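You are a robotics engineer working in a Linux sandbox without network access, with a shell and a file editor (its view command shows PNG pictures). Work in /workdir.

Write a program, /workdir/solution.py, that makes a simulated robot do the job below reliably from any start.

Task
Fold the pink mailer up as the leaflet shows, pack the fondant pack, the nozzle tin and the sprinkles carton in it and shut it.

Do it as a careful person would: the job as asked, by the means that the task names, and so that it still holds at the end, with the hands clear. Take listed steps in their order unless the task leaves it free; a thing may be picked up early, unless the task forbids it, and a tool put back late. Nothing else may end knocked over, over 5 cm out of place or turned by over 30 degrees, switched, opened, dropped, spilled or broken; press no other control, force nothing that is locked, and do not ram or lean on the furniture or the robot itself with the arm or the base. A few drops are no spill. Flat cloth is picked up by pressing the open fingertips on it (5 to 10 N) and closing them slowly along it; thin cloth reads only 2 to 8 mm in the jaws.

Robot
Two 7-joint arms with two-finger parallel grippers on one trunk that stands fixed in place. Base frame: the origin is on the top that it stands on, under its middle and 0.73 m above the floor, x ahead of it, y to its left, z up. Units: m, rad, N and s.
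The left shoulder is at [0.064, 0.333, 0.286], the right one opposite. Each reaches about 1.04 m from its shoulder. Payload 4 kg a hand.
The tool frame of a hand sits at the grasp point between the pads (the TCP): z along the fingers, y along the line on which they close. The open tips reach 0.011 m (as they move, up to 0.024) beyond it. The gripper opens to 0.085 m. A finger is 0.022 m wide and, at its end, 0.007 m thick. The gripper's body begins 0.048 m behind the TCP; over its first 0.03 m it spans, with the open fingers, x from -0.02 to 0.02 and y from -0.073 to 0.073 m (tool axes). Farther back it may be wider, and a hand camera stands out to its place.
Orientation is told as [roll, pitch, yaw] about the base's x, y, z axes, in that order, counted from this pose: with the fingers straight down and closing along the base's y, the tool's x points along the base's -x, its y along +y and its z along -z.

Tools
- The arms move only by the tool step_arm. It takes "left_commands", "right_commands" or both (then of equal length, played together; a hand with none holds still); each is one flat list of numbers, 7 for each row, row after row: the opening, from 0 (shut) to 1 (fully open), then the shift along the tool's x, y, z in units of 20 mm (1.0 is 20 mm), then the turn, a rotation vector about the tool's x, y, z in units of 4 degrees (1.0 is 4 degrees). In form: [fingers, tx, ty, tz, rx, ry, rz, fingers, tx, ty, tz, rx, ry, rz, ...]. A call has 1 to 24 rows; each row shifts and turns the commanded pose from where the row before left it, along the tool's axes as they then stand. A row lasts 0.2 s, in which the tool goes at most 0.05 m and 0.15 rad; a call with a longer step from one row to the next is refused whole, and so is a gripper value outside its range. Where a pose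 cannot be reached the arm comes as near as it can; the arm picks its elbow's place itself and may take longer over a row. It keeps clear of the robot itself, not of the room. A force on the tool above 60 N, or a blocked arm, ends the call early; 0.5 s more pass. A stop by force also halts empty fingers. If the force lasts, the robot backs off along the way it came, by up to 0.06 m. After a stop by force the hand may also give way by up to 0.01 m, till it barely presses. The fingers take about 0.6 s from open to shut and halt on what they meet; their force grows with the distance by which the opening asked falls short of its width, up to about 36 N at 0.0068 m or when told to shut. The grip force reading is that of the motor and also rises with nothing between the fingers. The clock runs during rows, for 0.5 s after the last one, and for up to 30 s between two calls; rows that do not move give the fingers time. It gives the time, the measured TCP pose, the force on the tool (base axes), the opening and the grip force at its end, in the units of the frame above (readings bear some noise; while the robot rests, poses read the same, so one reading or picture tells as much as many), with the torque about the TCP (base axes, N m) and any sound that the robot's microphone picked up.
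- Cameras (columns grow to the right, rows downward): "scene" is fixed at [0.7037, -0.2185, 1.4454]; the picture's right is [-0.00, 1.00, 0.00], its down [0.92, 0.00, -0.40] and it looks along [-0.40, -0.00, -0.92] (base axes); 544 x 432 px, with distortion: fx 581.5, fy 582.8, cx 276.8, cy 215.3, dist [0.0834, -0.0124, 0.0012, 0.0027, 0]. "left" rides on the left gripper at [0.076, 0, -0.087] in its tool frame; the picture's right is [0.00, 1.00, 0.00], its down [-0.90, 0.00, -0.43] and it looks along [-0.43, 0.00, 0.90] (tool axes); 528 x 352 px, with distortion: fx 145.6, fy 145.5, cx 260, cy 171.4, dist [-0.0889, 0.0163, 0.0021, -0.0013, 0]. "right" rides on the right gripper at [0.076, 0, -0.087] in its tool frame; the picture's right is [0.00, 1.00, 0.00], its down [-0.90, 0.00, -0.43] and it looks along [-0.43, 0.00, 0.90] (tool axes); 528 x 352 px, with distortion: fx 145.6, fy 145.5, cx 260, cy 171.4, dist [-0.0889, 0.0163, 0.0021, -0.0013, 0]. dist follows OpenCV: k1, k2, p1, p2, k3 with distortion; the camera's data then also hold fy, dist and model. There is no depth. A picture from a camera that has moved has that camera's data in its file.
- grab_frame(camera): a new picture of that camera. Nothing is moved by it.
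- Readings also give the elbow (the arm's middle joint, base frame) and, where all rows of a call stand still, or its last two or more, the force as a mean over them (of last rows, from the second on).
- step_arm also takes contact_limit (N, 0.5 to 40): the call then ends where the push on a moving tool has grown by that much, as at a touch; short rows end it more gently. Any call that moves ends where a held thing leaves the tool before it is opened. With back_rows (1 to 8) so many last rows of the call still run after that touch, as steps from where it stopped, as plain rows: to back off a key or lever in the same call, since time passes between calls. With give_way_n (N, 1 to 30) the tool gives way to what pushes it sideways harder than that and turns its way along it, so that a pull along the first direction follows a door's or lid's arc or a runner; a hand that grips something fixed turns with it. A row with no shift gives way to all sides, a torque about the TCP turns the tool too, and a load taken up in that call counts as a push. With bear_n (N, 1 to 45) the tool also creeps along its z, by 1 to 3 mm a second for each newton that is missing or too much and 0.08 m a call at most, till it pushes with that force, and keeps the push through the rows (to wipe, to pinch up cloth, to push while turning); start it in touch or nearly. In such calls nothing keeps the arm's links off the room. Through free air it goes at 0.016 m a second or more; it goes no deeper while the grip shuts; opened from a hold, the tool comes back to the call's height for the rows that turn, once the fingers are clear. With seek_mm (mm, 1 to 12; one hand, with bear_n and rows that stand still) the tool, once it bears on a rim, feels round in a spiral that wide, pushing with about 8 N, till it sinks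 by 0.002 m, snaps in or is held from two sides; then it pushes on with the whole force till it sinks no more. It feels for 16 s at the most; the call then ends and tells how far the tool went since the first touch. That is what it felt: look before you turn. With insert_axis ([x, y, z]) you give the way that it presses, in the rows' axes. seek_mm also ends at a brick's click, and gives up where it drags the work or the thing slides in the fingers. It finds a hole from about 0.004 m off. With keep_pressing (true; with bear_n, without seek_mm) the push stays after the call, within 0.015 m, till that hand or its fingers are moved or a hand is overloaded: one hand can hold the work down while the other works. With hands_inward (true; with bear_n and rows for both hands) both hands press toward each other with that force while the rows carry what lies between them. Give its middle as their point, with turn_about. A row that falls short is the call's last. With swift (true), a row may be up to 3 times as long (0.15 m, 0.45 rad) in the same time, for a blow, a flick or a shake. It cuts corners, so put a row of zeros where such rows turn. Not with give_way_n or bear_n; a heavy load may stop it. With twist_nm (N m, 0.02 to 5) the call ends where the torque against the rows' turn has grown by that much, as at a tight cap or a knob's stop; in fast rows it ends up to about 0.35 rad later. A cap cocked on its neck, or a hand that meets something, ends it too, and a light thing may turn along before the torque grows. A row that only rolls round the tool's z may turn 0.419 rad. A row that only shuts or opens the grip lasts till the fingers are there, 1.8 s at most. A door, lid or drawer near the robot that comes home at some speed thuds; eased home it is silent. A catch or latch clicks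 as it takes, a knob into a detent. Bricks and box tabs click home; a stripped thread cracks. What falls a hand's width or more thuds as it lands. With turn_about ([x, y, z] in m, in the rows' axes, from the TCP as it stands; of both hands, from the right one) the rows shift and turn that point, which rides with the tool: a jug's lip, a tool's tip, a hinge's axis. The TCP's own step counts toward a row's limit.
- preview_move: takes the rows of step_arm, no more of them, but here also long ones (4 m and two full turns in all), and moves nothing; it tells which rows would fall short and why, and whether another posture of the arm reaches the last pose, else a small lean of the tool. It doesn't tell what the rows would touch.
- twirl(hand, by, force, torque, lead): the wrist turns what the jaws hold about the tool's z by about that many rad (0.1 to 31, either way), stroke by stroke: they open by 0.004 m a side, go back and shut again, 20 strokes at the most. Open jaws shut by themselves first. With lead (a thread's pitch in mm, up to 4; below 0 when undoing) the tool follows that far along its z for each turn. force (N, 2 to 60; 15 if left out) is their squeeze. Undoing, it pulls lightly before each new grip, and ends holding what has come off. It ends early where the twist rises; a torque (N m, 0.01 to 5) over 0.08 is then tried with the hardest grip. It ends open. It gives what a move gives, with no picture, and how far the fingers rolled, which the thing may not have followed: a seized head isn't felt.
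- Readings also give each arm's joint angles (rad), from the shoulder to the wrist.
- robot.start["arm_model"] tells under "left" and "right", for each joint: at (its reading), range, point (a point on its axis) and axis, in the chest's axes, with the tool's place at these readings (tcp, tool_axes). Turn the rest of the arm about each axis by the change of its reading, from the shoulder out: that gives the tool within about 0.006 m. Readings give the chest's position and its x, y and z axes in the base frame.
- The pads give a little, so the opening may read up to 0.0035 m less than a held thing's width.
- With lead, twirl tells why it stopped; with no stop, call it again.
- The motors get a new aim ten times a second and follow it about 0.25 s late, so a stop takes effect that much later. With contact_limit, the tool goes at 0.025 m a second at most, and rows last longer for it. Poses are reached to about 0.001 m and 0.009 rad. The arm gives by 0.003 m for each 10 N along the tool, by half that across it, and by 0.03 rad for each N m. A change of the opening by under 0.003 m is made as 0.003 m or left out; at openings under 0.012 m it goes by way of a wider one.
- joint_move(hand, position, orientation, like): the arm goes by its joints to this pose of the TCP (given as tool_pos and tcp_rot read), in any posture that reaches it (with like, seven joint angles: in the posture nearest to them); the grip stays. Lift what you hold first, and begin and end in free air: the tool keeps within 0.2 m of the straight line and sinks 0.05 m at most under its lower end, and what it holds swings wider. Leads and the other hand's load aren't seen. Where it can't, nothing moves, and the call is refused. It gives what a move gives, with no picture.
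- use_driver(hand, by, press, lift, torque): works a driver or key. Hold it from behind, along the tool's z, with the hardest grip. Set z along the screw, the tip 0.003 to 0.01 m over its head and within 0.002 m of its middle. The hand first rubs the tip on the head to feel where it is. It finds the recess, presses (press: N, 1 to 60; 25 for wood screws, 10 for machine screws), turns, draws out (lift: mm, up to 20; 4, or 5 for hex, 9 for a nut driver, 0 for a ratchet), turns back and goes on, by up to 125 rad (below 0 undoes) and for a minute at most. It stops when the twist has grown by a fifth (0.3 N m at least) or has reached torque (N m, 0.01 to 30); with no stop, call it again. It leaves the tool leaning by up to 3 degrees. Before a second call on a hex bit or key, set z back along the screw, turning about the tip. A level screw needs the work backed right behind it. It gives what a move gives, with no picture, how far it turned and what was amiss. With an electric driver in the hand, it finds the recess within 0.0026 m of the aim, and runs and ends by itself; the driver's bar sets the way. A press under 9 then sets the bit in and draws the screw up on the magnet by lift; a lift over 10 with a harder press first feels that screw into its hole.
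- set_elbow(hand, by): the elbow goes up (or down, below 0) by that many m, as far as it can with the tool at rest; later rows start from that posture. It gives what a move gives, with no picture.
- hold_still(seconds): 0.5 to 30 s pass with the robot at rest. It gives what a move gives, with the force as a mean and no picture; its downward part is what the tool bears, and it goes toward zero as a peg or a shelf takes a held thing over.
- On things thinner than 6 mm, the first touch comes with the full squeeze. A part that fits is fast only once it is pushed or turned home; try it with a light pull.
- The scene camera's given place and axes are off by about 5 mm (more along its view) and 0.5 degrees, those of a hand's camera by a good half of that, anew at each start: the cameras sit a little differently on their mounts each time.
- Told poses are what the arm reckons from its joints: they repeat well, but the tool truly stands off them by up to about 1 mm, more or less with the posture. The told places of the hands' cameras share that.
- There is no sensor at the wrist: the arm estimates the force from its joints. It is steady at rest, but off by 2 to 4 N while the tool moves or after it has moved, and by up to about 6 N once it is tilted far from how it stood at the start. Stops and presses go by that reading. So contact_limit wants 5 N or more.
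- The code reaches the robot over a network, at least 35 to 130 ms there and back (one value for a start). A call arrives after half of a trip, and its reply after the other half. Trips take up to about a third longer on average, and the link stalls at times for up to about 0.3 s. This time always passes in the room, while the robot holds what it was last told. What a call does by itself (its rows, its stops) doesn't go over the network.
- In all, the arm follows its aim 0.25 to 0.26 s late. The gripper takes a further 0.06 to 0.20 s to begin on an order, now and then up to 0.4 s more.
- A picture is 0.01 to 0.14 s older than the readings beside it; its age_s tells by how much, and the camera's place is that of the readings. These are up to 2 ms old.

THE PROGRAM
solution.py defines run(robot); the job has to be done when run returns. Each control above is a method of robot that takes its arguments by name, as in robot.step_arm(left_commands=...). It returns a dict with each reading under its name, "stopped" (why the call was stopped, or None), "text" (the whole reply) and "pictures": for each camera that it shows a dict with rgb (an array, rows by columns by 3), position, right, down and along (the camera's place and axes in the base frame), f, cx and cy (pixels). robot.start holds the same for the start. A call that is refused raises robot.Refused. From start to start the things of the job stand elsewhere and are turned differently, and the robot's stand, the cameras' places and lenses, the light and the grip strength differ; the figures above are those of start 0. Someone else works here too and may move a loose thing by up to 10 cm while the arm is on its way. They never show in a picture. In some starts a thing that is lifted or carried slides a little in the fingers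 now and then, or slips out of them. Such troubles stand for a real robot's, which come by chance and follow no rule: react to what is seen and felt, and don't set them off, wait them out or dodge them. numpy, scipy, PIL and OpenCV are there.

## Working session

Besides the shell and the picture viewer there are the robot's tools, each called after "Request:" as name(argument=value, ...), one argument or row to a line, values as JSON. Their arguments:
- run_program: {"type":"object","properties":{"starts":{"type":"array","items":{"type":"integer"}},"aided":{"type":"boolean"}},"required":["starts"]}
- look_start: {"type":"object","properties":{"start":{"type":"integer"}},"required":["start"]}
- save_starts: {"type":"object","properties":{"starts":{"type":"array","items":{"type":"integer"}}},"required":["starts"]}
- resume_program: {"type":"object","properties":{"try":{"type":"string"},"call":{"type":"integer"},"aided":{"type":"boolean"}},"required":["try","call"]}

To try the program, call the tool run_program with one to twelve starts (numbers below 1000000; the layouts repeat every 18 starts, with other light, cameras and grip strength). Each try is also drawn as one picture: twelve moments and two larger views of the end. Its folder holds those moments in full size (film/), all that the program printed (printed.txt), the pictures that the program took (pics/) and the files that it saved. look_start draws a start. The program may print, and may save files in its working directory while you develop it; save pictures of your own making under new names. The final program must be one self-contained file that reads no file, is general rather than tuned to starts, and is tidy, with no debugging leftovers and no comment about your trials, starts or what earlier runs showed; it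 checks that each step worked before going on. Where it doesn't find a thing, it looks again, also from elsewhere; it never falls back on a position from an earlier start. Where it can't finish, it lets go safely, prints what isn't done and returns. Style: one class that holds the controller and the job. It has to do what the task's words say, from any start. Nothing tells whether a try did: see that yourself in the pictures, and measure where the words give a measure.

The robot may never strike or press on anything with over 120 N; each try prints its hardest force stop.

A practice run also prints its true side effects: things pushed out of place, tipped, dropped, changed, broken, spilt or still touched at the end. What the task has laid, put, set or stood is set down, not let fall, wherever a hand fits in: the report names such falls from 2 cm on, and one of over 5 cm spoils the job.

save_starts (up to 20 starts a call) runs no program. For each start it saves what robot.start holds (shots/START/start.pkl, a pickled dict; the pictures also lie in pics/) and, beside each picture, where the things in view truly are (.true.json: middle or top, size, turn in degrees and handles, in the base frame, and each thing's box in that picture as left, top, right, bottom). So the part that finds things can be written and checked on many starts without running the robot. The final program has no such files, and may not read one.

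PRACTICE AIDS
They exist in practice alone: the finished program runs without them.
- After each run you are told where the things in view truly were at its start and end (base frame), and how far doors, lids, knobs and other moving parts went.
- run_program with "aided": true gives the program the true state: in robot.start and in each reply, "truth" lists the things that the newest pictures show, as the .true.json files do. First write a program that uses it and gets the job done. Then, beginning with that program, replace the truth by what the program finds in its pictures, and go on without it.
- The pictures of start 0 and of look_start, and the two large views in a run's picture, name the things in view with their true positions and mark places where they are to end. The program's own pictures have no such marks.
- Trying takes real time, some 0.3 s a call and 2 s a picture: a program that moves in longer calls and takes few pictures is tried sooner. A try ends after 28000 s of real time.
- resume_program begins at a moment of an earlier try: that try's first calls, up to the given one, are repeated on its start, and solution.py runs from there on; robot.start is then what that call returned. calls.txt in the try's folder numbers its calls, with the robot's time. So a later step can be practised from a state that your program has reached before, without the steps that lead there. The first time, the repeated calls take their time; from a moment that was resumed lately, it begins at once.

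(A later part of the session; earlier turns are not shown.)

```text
truly, at the start (base frame, m): pink mailer middle [0.206, -0.105, 0.002], turned 100.0 degrees; fondant pack middle [0.231, -0.495, 0.012], turned 49.0 degrees; pink mailer inside top [0.202, -0.105, 0.003], turned 100.0 degrees; nozzle tin middle [0.033, 0.204, 0.011], turned -58.0 degrees; sprinkles carton middle [0.288, 0.183, 0.013], turned 27.0 degrees; pink mailer left front ear middle [0.31, -0.213, 0.002], turned to -0.0 degrees (shut 90.0, open 0.0); pink mailer left inner wall middle [0.24, -0.298, 0.002], turned to 0.0 degrees (shut 90.0, open 0.0); pink mailer left wall top middle [0.234, -0.267, 0.002], turned to 0.0 degrees (shut 90.0, open 0.0); pink mailer left outer wall middle [0.229, -0.235, 0.002], turned to -0.0 degrees (shut 90.0, open 0.0); pink mailer front wall middle [0.29, -0.09, 0.002], turned to 0.0 degrees (shut 90.0, open 0.0); pink mailer left back ear middle [0.145, -0.242, 0.002], turned to 0.0 degrees (shut 90.0, open 0.0); pink mailer right front ear middle [0.267, 0.033, 0.002], turned to -0.0 degrees (shut 90.0, open 0.0); pink mailer back wall middle [0.121, -0.12, 0.002], turned to -0.0 degrees (shut 90.0, open 0.0); pink mailer left lid wing middle [0.058, -0.246, 0.002], turned to 0.0 degrees (shut 90.0, open 0.0)
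truly, at the end (base frame, m): pink mailer middle [0.245, 0.0, 0.002], turned 90.0 degrees; fondant pack middle [0.243, -0.136, 0.021], turned -171.0 degrees; nozzle tin middle [0.221, 0.405, 0.011], turned -30.0 degrees; sprinkles carton middle [0.291, 0.33, 0.013], turned 0.0 degrees; pink mailer right lid wing middle [0.187, 0.113, 0.115], turned to 0.2 degrees (shut 90.0, open 0.0); pink mailer right wall top middle [0.245, 0.1, 0.06], turned to 90.6 degrees (shut 90.0, open 0.0); pink mailer left outer wall middle [0.245, -0.104, 0.031], turned to 89.5 degrees (shut 90.0, open 0.0); pink mailer right outer wall middle [0.245, 0.103, 0.031], turned to 89.5 degrees (shut 90.0, open 0.0); pink mailer right inner wall middle [0.245, 0.096, 0.031], turned to 88.7 degrees (shut 90.0, open 0.0); pink mailer front wall middle [0.302, 0.0, 0.03], turned to 90.1 degrees (shut 90.0, open 0.0); pink mailer tuck flap middle [0.187, -0.001, 0.195], turned to 0.0 degrees (shut 90.0, open 0.0); pink mailer lid middle [0.187, -0.001, 0.115], turned to -0.0 degrees (shut 90.0, open 0.0); pink mailer back wall middle [0.188, -0.001, 0.031], turned to 89.4 degrees (shut 90.0, open 0.0)
truly, parts that move: pink mailer left front ear turns from 90 (shut) to 0 (open) degrees: -0 at the start, -0.8 to 151.6 on the way, 89.5 at the end; pink mailer left inner wall turns from 90 (shut) to 0 (open) degrees: 0 at the start, -0.1 to 154.3 on the way, 85.6 at the end; pink mailer left wall top turns from 90 (shut) to 0 (open) degrees: 0 at the start, -0.1 to 95 on the way, 93.6 at the end; pink mailer left outer wall turns from 90 (shut) to 0 (open) degrees: -0 at the start, -0.1 to 90.6 on the way, 89.5 at the end; pink mailer front wall turns from 90 (shut) to 0 (open) degrees: 0 at the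 start, 0 to 139.8 on the way, 90.1 at the end; pink mailer left back ear turns from 90 (shut) to 0 (open) degrees: 0 at the start, 0 to 151.6 on the way, 89.5 at the end; pink mailer right front ear turns from 90 (shut) to 0 (open) degrees: -0 at the start, -10.3 to 149.6 on the way, 89.5 at the end; pink mailer back wall turns from 90 (shut) to 0 (open) degrees: -0 at the start, -0 to 89.4 on the way, 89.4 at the end
Trouble while creasing the ears and inner wall of an end: stopped in row 5 (right hand): the force on the tool passed its limit at 60 N (the readings are from after the stop); the commanded pose is now the measured one.
Trouble while packing the fondant pack: injected drop.
Trouble while packing the fondant pack: the fondant pack lies against a wall of the mailer.
Trouble while packing the fondant pack: the fondant pack lies against a wall of the mailer.
Trouble while packing the fondant pack: the fondant pack lies against a wall of the mailer.
Trouble while packing the fondant pack: the fondant pack lies against a wall of the mailer.
Trouble while packing the fondant pack: the fondant pack lies against a wall of the mailer.
Trouble while packing the fondant pack: the fondant pack lies against a wall of the mailer.
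Trouble while packing the fondant pack: the fondant pack lies against a wall of the mailer.
Trouble while packing the fondant pack: the fondant pack lies against a wall of the mailer.
Stopped: packing the fondant pack keeps failing. Not done: packing the fondant pack; packing the nozzle tin; packing the sprinkles carton; lowering the lid; tucking the lid in.
end 1028 1553.2

start 89: the program ran to its end; ended at 896 s after 610 calls; force stops 0; side effects: none; picture: runs/074_start89/film.png
truly, at the start (base frame, m): pink mailer middle [0.253, -0.153, 0.002], turned 80.0 degrees; fondant pack middle [0.082, -0.568, 0.012], turned -22.0 degrees; pink mailer inside top [0.249, -0.152, 0.003], turned 80.0 degrees; nozzle tin middle [0.193, 0.161, 0.011], turned -140.0 degrees; sprinkles carton middle [0.089, 0.131, 0.013], turned -6.0 degrees; pink mailer right front ear middle [0.358, -0.045, 0.002], turned to -0.0 degrees (shut 90.0, open 0.0); pink mailer front wall middle [0.337, -0.168, 0.002], turned to 0.0 degrees (shut 90.0, open 0.0); pink mailer right outer wall middle [0.276, -0.023, 0.002], turned to -0.0 degrees (shut 90.0, open 0.0); pink mailer right wall top middle [0.282, 0.009, 0.002], turned to 0.0 degrees (shut 90.0, open 0.0); pink mailer left front ear middle [0.314, -0.291, 0.002], turned to -0.0 degrees (shut 90.0, open 0.0); pink mailer right inner wall middle [0.288, 0.04, 0.002], turned to 0.0 degrees (shut 90.0, open 0.0); pink mailer left inner wall middle [0.218, -0.347, 0.002], turned to 0.0 degrees (shut 90.0, open 0.0); pink mailer left wall top middle [0.224, -0.315, 0.002], turned to 0.0 degrees (shut 90.0, open 0.0); pink mailer left outer wall middle [0.229, -0.284, 0.002], turned to -0.0 degrees (shut 90.0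, open 0.0); pink mailer right back ear middle [0.192, -0.015, 0.002], turned to 0.0 degrees (shut 90.0, open 0.0); pink mailer back wall middle [0.168, -0.138, 0.002], turned to -0.0 degrees (shut 90.0, open 0.0)
truly, at the end (base frame, m): pink mailer left wall top middle [0.166, -0.191, 0.059], turned to 91.5 degrees (shut 90.0, open 0.0); pink mailer left outer wall middle [0.166, -0.194, 0.031], turned to 89.6 degrees (shut 90.0, open 0.0); pink mailer left lid wing middle [0.166, -0.184, 0.037], turned to 87.7 degrees (shut 90.0, open 0.0); pink mailer front wall middle [0.224, -0.092, 0.03], turned to 89.4 degrees (shut 90.0, open 0.0); pink mailer tuck flap middle [0.221, -0.092, 0.032], turned to 89.6 degrees (shut 90.0, open 0.0); pink mailer lid middle [0.167, -0.091, 0.059], turned to 90.0 degrees (shut 90.0, open 0.0); pink mailer right wall top middle [0.169, 0.009, 0.06], turned to 90.4 degrees (shut 90.0, open 0.0); pink mailer right outer wall middle [0.169, 0.013, 0.031], turned to 89.6 degrees (shut 90.0, open 0.0); pink mailer right inner wall middle [0.169, 0.006, 0.031], turned to 90.1 degrees (shut 90.0, open 0.0)
truly, parts that move: pink mailer right front ear turns from 90 (shut) to 0 (open) degrees: -0 at the start, -0.8 to 150.3 on the way, 89.5 at the end; pink mailer front wall turns from 90 (shut) to 0 (open) degrees: 0 at the start, 0 to 139.1 on the way, 89.4 at the end; pink mailer right outer wall turns from 90 (shut) to 0 (open) degrees: -0 at the start, -0.1 to 90.6 on the way, 89.6 at the end; pink mailer right wall top turns from 90 (shut) to 0 (open) degrees: 0 at the start, 0 to 92.2 on the way, 90.4 at the end; pink mailer left front ear turns from 90 (shut) to 0 (open) degrees: -0 at the start, -8.8 to 151.2 on the way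, 89.5 at the end; pink mailer right inner wall turns from 90 (shut) to 0 (open) degrees: 0 at the start, 0 to 154.4 on the way, 90.1 at the end; pink mailer left inner wall turns from 90 (shut) to 0 (open) degrees: 0 at the start, -0.1 to 154.4 on the way, 87.4 at the end; pink mailer left wall top turns from 90 (shut) to 0 (open) degrees: 0 at the start, -0.1 to 95.1 on the way, 91.5 at the end
Trouble while moving the nozzle tin aside: the nozzle tin is not where it was.
Trouble while moving the sprinkles carton aside: stopped in row 7 (left hand): the held thing left the tool; the commanded pose is now the measured one.
Trouble while packing the nozzle tin: injected drop.
The mailer is folded, packed and shut.
end 610 893.6

start 77: the program ran to its end; ended at 827 s after 542 calls; force stops 0; side effects: none; picture: runs/074_start77/film.png
truly, at the start (base frame, m): pink mailer middle [0.169, 0.113, 0.002], turned -80.0 degrees; fondant pack middle [0.0, 0.55, 0.012], turned -140.0 degrees; pink mailer inside top [0.173, 0.113, 0.003], turned -80.0 degrees; nozzle tin middle [0.107, -0.192, 0.011], turned 125.0 degrees; sprinkles carton middle [0.282, -0.186, 0.013], turned 33.0 degrees; leaflet middle [0.482, 0.548, 0.133], turned -92.0 degrees; pink mailer right lid wing middle [0.357, 0.031, 0.002], turned to 0.0 degrees (shut 90.0, open 0.0); pink mailer lid middle [0.336, 0.143, 0.002], turned to -0.0 degrees (shut 90.0, open 0.0); pink mailer right back ear middle [0.274, 0.005, 0.002], turned to 0.0 degrees (shut 90.0, open 0.0); pink mailer tuck flap middle [0.415, 0.157, 0.002], turned to -0.0 degrees (shut 90.0, open 0.0); pink mailer back wall middle [0.253, 0.128, 0.002], turned to -0.0 degrees (shut 90.0, open 0.0); pink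 mailer right outer wall middle [0.192, -0.018, 0.002], turned to -0.0 degrees (shut 90.0, open 0.0); pink mailer right wall top middle [0.198, -0.05, 0.002], turned to 0.0 degrees (shut 90.0, open 0.0); pink mailer right inner wall middle [0.204, -0.081, 0.002], turned to 0.0 degrees (shut 90.0, open 0.0); pink mailer left lid wing middle [0.316, 0.254, 0.002], turned to 0.0 degrees (shut 90.0, open 0.0); pink mailer left back ear middle [0.23, 0.25, 0.002], turned to 0.0 degrees (shut 90.0, open 0.0)
truly, at the end (base frame, m): pink mailer left wall top middle [0.168, -0.19, 0.059], turned to 93.4 degrees (shut 90.0, open 0.0); leaflet middle [0.482, 0.548, 0.133], turned -92.0 degrees; pink mailer left outer wall middle [0.168, -0.193, 0.031], turned to 89.6 degrees (shut 90.0, open 0.0); pink mailer left lid wing middle [0.167, -0.182, 0.037], turned to 88.3 degrees (shut 90.0, open 0.0); pink mailer front wall middle [0.225, -0.09, 0.03], turned to 89.5 degrees (shut 90.0, open 0.0); pink mailer lid middle [0.168, -0.09, 0.058], turned to 90.5 degrees (shut 90.0, open 0.0); pink mailer back wall middle [0.112, -0.089, 0.031], turned to 90.9 degrees (shut 90.0, open 0.0); pink mailer right wall top middle [0.169, 0.01, 0.059], turned to 91.0 degrees (shut 90.0, open 0.0); pink mailer right outer wall middle [0.169, 0.014, 0.031], turned to 89.5 degrees (shut 90.0, open 0.0); pink mailer right inner wall middle [0.169, 0.007, 0.031], turned to 88.9 degrees (shut 90.0, open 0.0)
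truly, parts that move: pink mailer right lid wing turns from 90 (shut) to 0 (open) degrees: 0 at the start, 0 to 94.2 on the way, 88 at the end; pink mailer lid turns from 90 (shut) to 0 (open) degrees: -0 at the start, -0.3 to 90.5 on the way, 90.5 at the end; pink mailer right back ear turns from 90 (shut) to 0 (open) degrees: 0 at the start, 0 to 149.8 on the way, 89.5 at the end; pink mailer tuck flap turns from 90 (shut) to 0 (open) degrees: -0 at the start, -0 to 114.2 on the way, 89.1 at the end; pink mailer back wall turns from 90 (shut) to 0 (open) degrees: -0 at the start, -0 to 91.3 on the way, 90.9 at the end; pink mailer right outer wall turns from 90 (shut) to 0 (open) degrees: -0 at the start, -0.1 to 90.6 on the way, 89.5 at the end; pink mailer right wall top turns from 90 (shut) to 0 (open) degrees: 0 at the start, 0 to 93.6 on the way, 91 at the end; pink mailer right inner wall turns from 90 (shut) to 0 (open) degrees: 0 at the start, 0 to 154.4 on the way, 88.9 at the end
Trouble while packing the nozzle tin: injected drop.
The mailer is folded, packed and shut.
end 542 824.2

start 84: the program ran to its end; ended at 924 s after 648 calls; force stops 1, the hardest at 64 N; side effects: none; picture: runs/074_start84/film.png
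truly, at the start (base frame, m): pink mailer middle [0.223, -0.234, 0.002], turned 77.0 degrees; fondant pack middle [0.175, -0.571, 0.012], turned 173.0 degrees; pink mailer inside top [0.219, -0.233, 0.003], turned 77.0 degrees; nozzle tin middle [0.268, 0.231, 0.011], turned 113.0 degrees; sprinkles carton middle [0.112, 0.065, 0.013], turned -130.0 degrees; pink mailer right front ear middle [0.334, -0.132, 0.002], turned to -0.0 degrees (shut 90.0, open 0.0); pink mailer right inner wall middle [0.268, -0.043, 0.002], turned to 0.0 degrees (shut 90.0, open 0.0); pink mailer right wall top middle [0.261, -0.074, 0.002], turned to 0.0 degrees (shut 90.0, open 0.0); pink mailer right outer wall middle [0.253, -0.105, 0.002], turned to -0.0 degrees (shut 90.0, open 0.0); pink mailer right back ear middle [0.17, -0.093, 0.002], turned to 0.0 degrees (shut 90.0, open 0.0); pink mailer front wall middle [0.306, -0.254, 0.002], turned to 0.0 degrees (shut 90.0, open 0.0); pink mailer back wall middle [0.14, -0.214, 0.002], turned to -0.0 degrees (shut 90.0, open 0.0); pink mailer right lid wing middle [0.083, -0.085, 0.002], turned to 0.0 degrees (shut 90.0, open 0.0); pink mailer left front ear middle [0.276, -0.375, 0.002], turned to -0.0 degrees (shut 90.0, open 0.0); pink mailer lid middle [0.058, -0.195, 0.002], turned to -0.0 degrees (shut 90.0, open 0.0); pink mailer left inner wall middle [0.178, -0.425, 0.002], turned to 0.0 degrees (shut 90.0, open 0.0)
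truly, at the end (base frame, m): pink mailer left wall top middle [0.167, -0.191, 0.059], turned to 92.2 degrees (shut 90.0, open 0.0); pink mailer left outer wall middle [0.167, -0.194, 0.031], turned to 89.5 degrees (shut 90.0, open 0.0); pink mailer left lid wing middle [0.168, -0.183, 0.038], turned to 88.4 degrees (shut 90.0, open 0.0); pink mailer tuck flap middle [0.223, -0.092, 0.034], turned to 90.8 degrees (shut 90.0, open 0.0); pink mailer front wall middle [0.226, -0.092, 0.03], turned to 89.3 degrees (shut 90.0, open 0.0); pink mailer lid middle [0.169, -0.09, 0.06], turned to 88.8 degrees (shut 90.0, open 0.0); pink mailer back wall middle [0.113, -0.089, 0.031], turned to 91.1 degrees (shut 90.0, open 0.0); pink mailer right wall top middle [0.171, 0.01, 0.06], turned to 76.1 degrees (shut 90.0, open 0.0); pink mailer right outer wall middle [0.171, 0.013, 0.031], turned to 89.7 degrees (shut 90.0, open 0.0); pink mailer right inner wall middle [0.171, 0.006, 0.033], turned to 103.1 degrees (shut 90.0, open 0.0)
truly, parts that move: pink mailer right front ear turns from 90 (shut) to 0 (open) degrees: -0 at the start, -0.8 to 151.8 on the way, 89.5 at the end; pink mailer right inner wall turns from 90 (shut) to 0 (open) degrees: 0 at the start, 0 to 154.3 on the way, 103.1 at the end; pink mailer right wall top turns from 90 (shut) to 0 (open) degrees: 0 at the start, -4.6 to 80.6 on the way, 76.1 at the end; pink mailer right outer wall turns from 90 (shut) to 0 (open) degrees: -0 at the start, -0.1 to 91 on the way, 89.7 at the end; pink mailer right back ear turns from 90 (shut) to 0 (open) degrees: 0 at the start, 0 to 151.7 on the way, 89.5 at the end; pink mailer front wall turns from 90 (shut) to 0 (open) degrees: 0 at the start, 0 to 140.4 on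 the way, 89.3 at the end; pink mailer back wall turns from 90 (shut) to 0 (open) degrees: -0 at the start, -0 to 91.3 on the way, 91.1 at the end; pink mailer right lid wing turns from 90 (shut) to 0 (open) degrees: 0 at the start, 0 to 93.4 on the way, 87.9 at the end
Trouble while rolling a side wall in: the mailer has moved.
Trouble while pressing the tabs home: stopped in row 2 (left hand): the force on the tool passed its limit at 64 N (the readings are from after the stop); the commanded pose is now the measured one.
Trouble while packing the fondant pack: injected drop.
Trouble while packing the sprinkles carton: the sprinkles carton is not where it was.
The mailer is folded, packed and shut.
end 648 922.4

start 81: the program ran to its end; ended at 1028 s after 692 calls; force stops 2, the hardest at 60 N; side effects: none; picture: runs/074_start81/film.png
truly, at the start (base frame, m): pink mailer middle [0.166, 0.118, 0.002], turned -104.0 degrees; fondant pack middle [0.042, 0.567, 0.012], turned 30.0 degrees; pink mailer inside top [0.17, 0.117, 0.003], turned -104.0 degrees; nozzle tin middle [0.009, -0.092, 0.011], turned -161.0 degrees; sprinkles carton middle [0.372, -0.106, 0.013], turned 168.0 degrees; pink mailer tuck flap middle [0.408, 0.057, 0.002], turned to -0.0 degrees (shut 90.0, open 0.0); leaflet middle [0.535, 0.447, 0.133], turned -91.0 degrees; pink mailer lid middle [0.331, 0.077, 0.002], turned to -0.0 degrees (shut 90.0, open 0.0); pink mailer right lid wing middle [0.304, -0.033, 0.002], turned to 0.0 degrees (shut 90.0, open 0.0); pink mailer back wall middle [0.249, 0.097, 0.002], turned to -0.0 degrees (shut 90.0, open 0.0); pink mailer right back ear middle [0.217, -0.023, 0.002], turned to 0.0 degrees (shut 90.0, open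 0.0); pink mailer left lid wing middle [0.359, 0.186, 0.002], turned to 0.0 degrees (shut 90.0, open 0.0); pink mailer left back ear middle [0.279, 0.219, 0.002], turned to 0.0 degrees (shut 90.0, open 0.0); pink mailer right outer wall middle [0.134, -0.01, 0.002], turned to -0.0 degrees (shut 90.0, open 0.0); pink mailer right wall top middle [0.126, -0.041, 0.002], turned to 0.0 degrees (shut 90.0, open 0.0); pink mailer right inner wall middle [0.118, -0.072, 0.002], turned to 0.0 degrees (shut 90.0, open 0.0)
truly, at the end (base frame, m): leaflet middle [0.535, 0.447, 0.133], turned -91.0 degrees; pink mailer left wall top middle [0.167, -0.192, 0.059], turned to 93.0 degrees (shut 90.0, open 0.0); pink mailer left outer wall middle [0.167, -0.195, 0.031], turned to 89.6 degrees (shut 90.0, open 0.0); pink mailer left lid wing middle [0.167, -0.185, 0.038], turned to 88.2 degrees (shut 90.0, open 0.0); pink mailer left inner wall middle [0.167, -0.189, 0.031], turned to 87.0 degrees (shut 90.0, open 0.0); pink mailer front wall middle [0.223, -0.092, 0.03], turned to 89.1 degrees (shut 90.0, open 0.0); pink mailer lid middle [0.166, -0.092, 0.059], turned to 89.3 degrees (shut 90.0, open 0.0); pink mailer back wall middle [0.11, -0.092, 0.031], turned to 91.3 degrees (shut 90.0, open 0.0); pink mailer right wall top middle [0.165, 0.008, 0.059], turned to 92.4 degrees (shut 90.0, open 0.0); pink mailer right outer wall middle [0.165, 0.012, 0.031], turned to 89.6 degrees (shut 90.0, open 0.0); pink mailer right inner wall middle [0.165, 0.005, 0.031], turned to 87.7 degrees (shut 90.0, open 0.0)
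truly, parts that move: pink mailer tuck flap turns from 90 (shut) to 0 (open) degrees: -0 at the start, -0 to 114.2 on the way, 90.3 at the end; pink mailer lid turns from 90 (shut) to 0 (open) degrees: -0 at the start, -0.3 to 89.3 on the way, 89.3 at the end; pink mailer right lid wing turns from 90 (shut) to 0 (open) degrees: 0 at the start, -0.2 to 94.1 on the way, 88 at the end; pink mailer back wall turns from 90 (shut) to 0 (open) degrees: -0 at the start, -0.1 to 91.3 on the way, 91.3 at the end; pink mailer right back ear turns from 90 (shut) to 0 (open) degrees: 0 at the start, 0 to 150 on the way, 89.5 at the end; pink mailer left lid wing turns from 90 (shut) to 0 (open) degrees: 0 at the start, -0.3 to 93.5 on the way, 88.2 at the end; pink mailer left back ear turns from 90 (shut) to 0 (open) degrees: 0 at the start, 0 to 150.2 on the way, 89.5 at the end; pink mailer right outer wall turns from 90 (shut) to 0 (open) degrees: -0 at the start, -0.1 to 90.6 on the way, 89.6 at the end
Trouble while folding the front wall: stopped in row 3 (right hand): the force on the tool passed its limit at 60 N (the readings are from after the stop); the commanded pose is now the measured one.
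Trouble while creasing the ears and inner wall of an end: stopped in row 4 (left hand): the force on the tool passed its limit at 60 N (the readings are from after the stop); the commanded pose is now the measured one.
Trouble while rolling a side wall in: the mailer has moved.
Trouble while packing the fondant pack: the fondant pack is not where it was.
Trouble while packing the sprinkles carton: injected drop.
The mailer is folded, packed and shut.
end 692 1025.7

start 82: the program ran to its end; ended at 584 s after 412 calls; force stops 0; side effects: none; picture: runs/074_start82/film.png
truly, at the start (base frame, m): pink mailer middle [0.195, 0.157, 0.002], turned -79.0 degrees; fondant pack middle [0.107, 0.545, 0.012], turned -101.0 degrees; pink mailer inside top [0.199, 0.158, 0.003], turned -79.0 degrees; nozzle tin middle [0.13, -0.185, 0.011], turned -176.0 degrees; sprinkles carton middle [0.07, -0.095, 0.013], turned 60.0 degrees; leaflet middle [0.482, 0.603, 0.133], turned -96.0 degrees; pink mailer right lid wing middle [0.383, 0.079, 0.002], turned to 0.0 degrees (shut 90.0, open 0.0); pink mailer right back ear middle [0.301, 0.051, 0.002], turned to 0.0 degrees (shut 90.0, open 0.0); pink mailer right inner wall middle [0.232, -0.036, 0.002], turned to 0.0 degrees (shut 90.0, open 0.0); pink mailer right wall top middle [0.226, -0.005, 0.002], turned to 0.0 degrees (shut 90.0, open 0.0); pink mailer right outer wall middle [0.22, 0.027, 0.002], turned to -0.0 degrees (shut 90.0, open 0.0); pink mailer lid middle [0.361, 0.19, 0.002], turned to -0.0 degrees (shut 90.0, open 0.0); pink mailer back wall middle [0.279, 0.174, 0.002], turned to -0.0 degrees (shut 90.0, open 0.0); pink mailer tuck flap middle [0.44, 0.205, 0.002], turned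 to -0.0 degrees (shut 90.0, open 0.0); pink mailer right front ear middle [0.136, 0.019, 0.002], turned to -0.0 degrees (shut 90.0, open 0.0); pink mailer left lid wing middle [0.34, 0.301, 0.002], turned to 0.0 degrees (shut 90.0, open 0.0)
truly, at the end (base frame, m): pink mailer middle [0.245, -0.001, 0.002], turned 90.0 degrees; fondant pack middle [0.107, 0.545, 0.012], turned -101.0 degrees; nozzle tin middle [0.292, -0.352, 0.011], turned -120.0 degrees; sprinkles carton middle [0.289, 0.38, 0.013], turned -180.0 degrees; pink mailer left lid wing middle [0.187, -0.114, 0.115], turned to 0.3 degrees (shut 90.0, open 0.0); pink mailer right lid wing middle [0.187, 0.113, 0.115], turned to 0.3 degrees (shut 90.0, open 0.0); pink mailer right outer wall middle [0.245, 0.103, 0.031], turned to 89.5 degrees (shut 90.0, open 0.0); leaflet middle [0.482, 0.603, 0.133], turned -96.0 degrees; pink mailer front wall middle [0.301, 0.0, 0.03], turned to 90.1 degrees (shut 90.0, open 0.0); pink mailer tuck flap middle [0.186, -0.001, 0.195], turned to -0.0 degrees (shut 90.0, open 0.0); pink mailer lid middle [0.187, -0.001, 0.114], turned to -0.1 degrees (shut 90.0, open 0.0); pink mailer back wall middle [0.188, -0.001, 0.031], turned to 89.4 degrees (shut 90.0, open 0.0)
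truly, parts that move: pink mailer right lid wing turns from 90 (shut) to 0 (open) degrees: 0 at the start, 0 to 0.3 on the way, 0.3 at the end; pink mailer right back ear turns from 90 (shut) to 0 (open) degrees: 0 at the start, 0 to 150.4 on the way, 89.5 at the end; pink mailer right inner wall turns from 90 (shut) to 0 (open) degrees: 0 at the start, 0 to 154.4 on the way, 88.7 at the end; pink mailer right wall top turns from 90 (shut) to 0 (open) degrees: 0 at the start, 0 to 91.9 on the way, 90.6 at the end; pink mailer right outer wall turns from 90 (shut) to 0 (open) degrees: -0 at the start, -0.1 to 90.5 on the way, 89.5 at the end; pink mailer lid turns from 90 (shut) to 0 (open) degrees: -0 at the start, -0.2 to 0.1 on the way, -0.1 at the end; pink mailer back wall turns from 90 (shut) to 0 (open) degrees: -0 at the start, -0 to 89.4 on the way, 89.4 at the end; pink mailer tuck flap turns from 90 (shut) to 0 (open) degrees: -0 at the start, -0 to -0 on the way, -0 at the end
Trouble while moving the nozzle tin aside: stopped in row 1 (right hand): the held thing left the tool; the commanded pose is now the measured one.
Trouble while packing the fondant pack: the mailer cannot be made out.
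Trouble while packing the fondant pack: the mailer cannot be made out.
Trouble while packing the fondant pack: the mailer cannot be made out.
Trouble while packing the fondant pack: the mailer cannot be made out.
Trouble while packing the fondant pack: the mailer cannot be made out.
Trouble while packing the fondant pack: the mailer cannot be made out.
Trouble while packing the fondant pack: the mailer cannot be made out.
Trouble while packing the fondant pack: the mailer cannot be made out.
Trouble while packing the fondant pack: the mailer cannot be made out.
Stopped: packing the fondant pack keeps failing. Not done: packing the fondant pack; packing the nozzle tin; packing the sprinkles carton; lowering the lid; tucking the lid in.
end 412 583.8

start 79: the program ran to its end; ended at 841 s after 586 calls; force stops 0; side effects: none; picture: runs/074_start79/film.png
truly, at the start (base frame, m): pink mailer middle [0.271, -0.071, 0.002], turned 90.0 degrees; fondant pack middle [0.239, -0.417, 0.012], turned -7.0 degrees; pink mailer inside top [0.267, -0.071, 0.003], turned 90.0 degrees; nozzle tin middle [0.232, 0.281, 0.011], turned 65.0 degrees; sprinkles carton middle [0.003, 0.222, 0.013], turned -18.0 degrees; pink mailer right front ear middle [0.354, 0.055, 0.002], turned to -0.0 degrees (shut 90.0, open 0.0); pink mailer right wall top middle [0.27, 0.094, 0.002], turned to 0.0 degrees (shut 90.0, open 0.0); pink mailer right inner wall middle [0.269, 0.126, 0.002], turned to 0.0 degrees (shut 90.0, open 0.0); pink mailer right outer wall middle [0.27, 0.062, 0.002], turned to 0.0 degrees (shut 90.0, open 0.0); pink mailer front wall middle [0.356, -0.07, 0.002], turned to -0.0 degrees (shut 90.0, open 0.0); pink mailer left front ear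 middle [0.356, -0.195, 0.002], turned to -0.0 degrees (shut 90.0, open 0.0); pink mailer right back ear middle [0.186, 0.053, 0.002], turned to 0.0 degrees (shut 90.0, open 0.0); pink mailer left inner wall middle [0.273, -0.267, 0.002], turned to 0.0 degrees (shut 90.0, open 0.0); pink mailer left wall top middle [0.272, -0.236, 0.002], turned to 0.0 degrees (shut 90.0, open 0.0); pink mailer left outer wall middle [0.272, -0.203, 0.002], turned to -0.0 degrees (shut 90.0, open 0.0); pink mailer back wall middle [0.185, -0.071, 0.002], turned to -0.0 degrees (shut 90.0, open 0.0)
truly, at the end (base frame, m): pink mailer left wall top middle [0.165, -0.191, 0.059], turned to 93.0 degrees (shut 90.0, open 0.0); pink mailer left outer wall middle [0.165, -0.194, 0.031], turned to 89.5 degrees (shut 90.0, open 0.0); pink mailer left lid wing middle [0.165, -0.183, 0.037], turned to 88.5 degrees (shut 90.0, open 0.0); pink mailer front wall middle [0.225, -0.092, 0.03], turned to 89.5 degrees (shut 90.0, open 0.0); pink mailer lid middle [0.167, -0.091, 0.058], turned to 90.5 degrees (shut 90.0, open 0.0); pink mailer right outer wall middle [0.171, 0.013, 0.031], turned to 89.5 degrees (shut 90.0, open 0.0)
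truly, parts that move: pink mailer right front ear turns from 90 (shut) to 0 (open) degrees: -0 at the start, -13.6 to 151.4 on the way, 89.5 at the end; pink mailer right wall top turns from 90 (shut) to 0 (open) degrees: 0 at the start, 0 to 91.3 on the way, 88.7 at the end; pink mailer right inner wall turns from 90 (shut) to 0 (open) degrees: 0 at the start, 0 to 154.4 on the way, 91 at the end; pink mailer right outer wall turns from 90 (shut) to 0 (open) degrees: 0 at the start, -0.1 to 90.5 on the way, 89.5 at the end; pink mailer front wall turns from 90 (shut) to 0 (open) degrees: -0 at the start, -0 to 141.3 on the way, 89.5 at the end; pink mailer left front ear turns from 90 (shut) to 0 (open) degrees: -0 at the start, -0.7 to 151.2 on the way, 89.5 at the end; pink mailer right back ear turns from 90 (shut) to 0 (open) degrees: 0 at the start, 0 to 149.5 on the way, 89.5 at the end; pink mailer left inner wall turns from 90 (shut) to 0 (open) degrees: 0 at the start, -0.1 to 154.3 on the way, 86.2 at the end
Trouble while moving the sprinkles carton aside: out of reach, approached as far as the arm can: row 14 (row 14: the arm would meet the robot's body; short by 0.019 m and 0.105 rad).
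Trouble while packing the fondant pack: the fondant pack is not where it was.
Trouble while packing the nozzle tin: injected drop.
The mailer is folded, packed and shut.
end 586 838.4
```

```bash
cd /workdir; ls; ls runs | tail -30; wc -l src/*.py; cat dev/lg.sh; cat dev/off.py
```

```text
__pycache__
dev
geo.py
pics
runs
shots
solution.py
src
start0
v
072_start56
072_start57
072_start58
072_start59
072_start61
072_start63
072_start64
072_start67
073_start44
073_start63
073_start64
073_start72
073_start73
073_start74
073_start75
073_start76
073_start77
073_start78
073_start83
073_start84
074_start77
074_start79
074_start81
074_start82
074_start84
074_start85
074_start86
074_start87
074_start88
074_start89
  176 src/a_head.py
  183 src/b_ctl.py
  365 src/c_vis.py
  337 src/d_pack.py
  339 src/e_fold.py
  129 src/f_shut.py
   48 src/g_run.py
 1577 total
#!/bin/bash
# lg.sh run [width]: compact log
sed 's/ SILL[lr][-0-9]* q\[[^]]*\]//g; s/<[a-z]*_end//; s/^   //; s/ t[0-9]* / /; s/locate:[0-9]*<look<//; s/cpu[0-9.]* //; s/  */ /g; s/\[ /[/g; s/the held thing left the tool/HTL/; s/out of reach, approached as far as the arm can/OOR/' /workdir/runs/$1/log.txt | cut -c1-${2:-170}
import sys, json, pickle, glob, time, numpy as np, cv2
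exec(''.join(open(f).read() for f in sorted(glob.glob('/workdir/src/[a-z]_*.py'))) + open('/workdir/dev/tail.py').read())
class Fake:
    class Refused(Exception): pass
    def __init__(s, start): s.start = start
def load(run, idx=None):
    fs = sorted(glob.glob(f'/workdir/runs/{run}/**/view*.pkl', recursive=True))
    return [pickle.load(open(f, 'rb')) for f in fs if idx is None or int(f[-7:-4]) in idx]
def make(D):
    Dev.quiet = True; o = Dev(Fake(D[0]["last"])); o.keep = False; vs = []; o.white = dict(D[0]['white'])
    for d in D:
        o.last = d['last']; p = dict(d['picture']); p['rgb'] = cv2.imdecode(p['rgb'], 1); v = o.view(d['camera'], p); v.rgb = p['rgb']; v.pic = p; vs.append(v)
    o.T = D[-1]['T']; o.belief = dict(D[-1]['belief']); o.expected = dict(D[-1]['expected']); o.target = {h: o.measured(h) for h in HANDS}
    return o, vs
def straight(v):
    p = v.pic; K = np.array([[p['f'], 0, p['cx']], [0, p['fy'], p['cy']], [0, 0, 1.]]); P = np.array([[v.f, 0, v.centre[0]], [0, v.f, v.centre[1]], [0, 0, 1.]])
    return cv2.remap(v.rgb[..., ::-1].copy(), *cv2.initUndistortRectifyMap(K, np.array(p['dist'], float), None, P, v.pink.shape[::-1], cv2.CV_32FC1), 1)
def overlay(o, v, zoom=1, raw=False):
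    im = straight(v)
    if not raw:
        im[v.pink > 0] = (200, 170, 255); im[v.blind] = im[v.blind] // 2 + np.uint8((40, 0, 0))
        for n, c in zip(ITEMS, ((200, 0, 150), (200, 200, 0), (0, 220, 255))): im[v.colours[n] > .5] = c
    im = cv2.resize(im, None, fx=zoom, fy=zoom, interpolation=cv2.INTER_LINEAR)
    m = cv2.resize(o.silhouette(v), None, fx=zoom, fy=zoom, interpolation=0); im[(m - cv2.erode(m, np.ones((3, 3)))) > 0] = (0, 150, 0)
    if not raw:
        for p in o.match(v, 1)[2]: im[int((p[1] + .5) * zoom), int((p[0] + .5) * zoom)] = (255, 0, 0)
    return im
def mont(ims, cols, fn='/workdir/v/m.png', sc=1):
    h = max(i.shape[0] for i in ims); w = max(i.shape[1] for i in ims); W = np.zeros((h * ((len(ims) + cols - 1) // cols), w * cols, 3), np.uint8)
    for j, i in enumerate(ims): W[j // cols * h:j // cols * h + i.shape[0], j % cols * w:j % cols * w + i.shape[1]] = i
    cv2.imwrite(fn, cv2.resize(W, None, fx=sc, fy=sc, interpolation=cv2.INTER_AREA))
```

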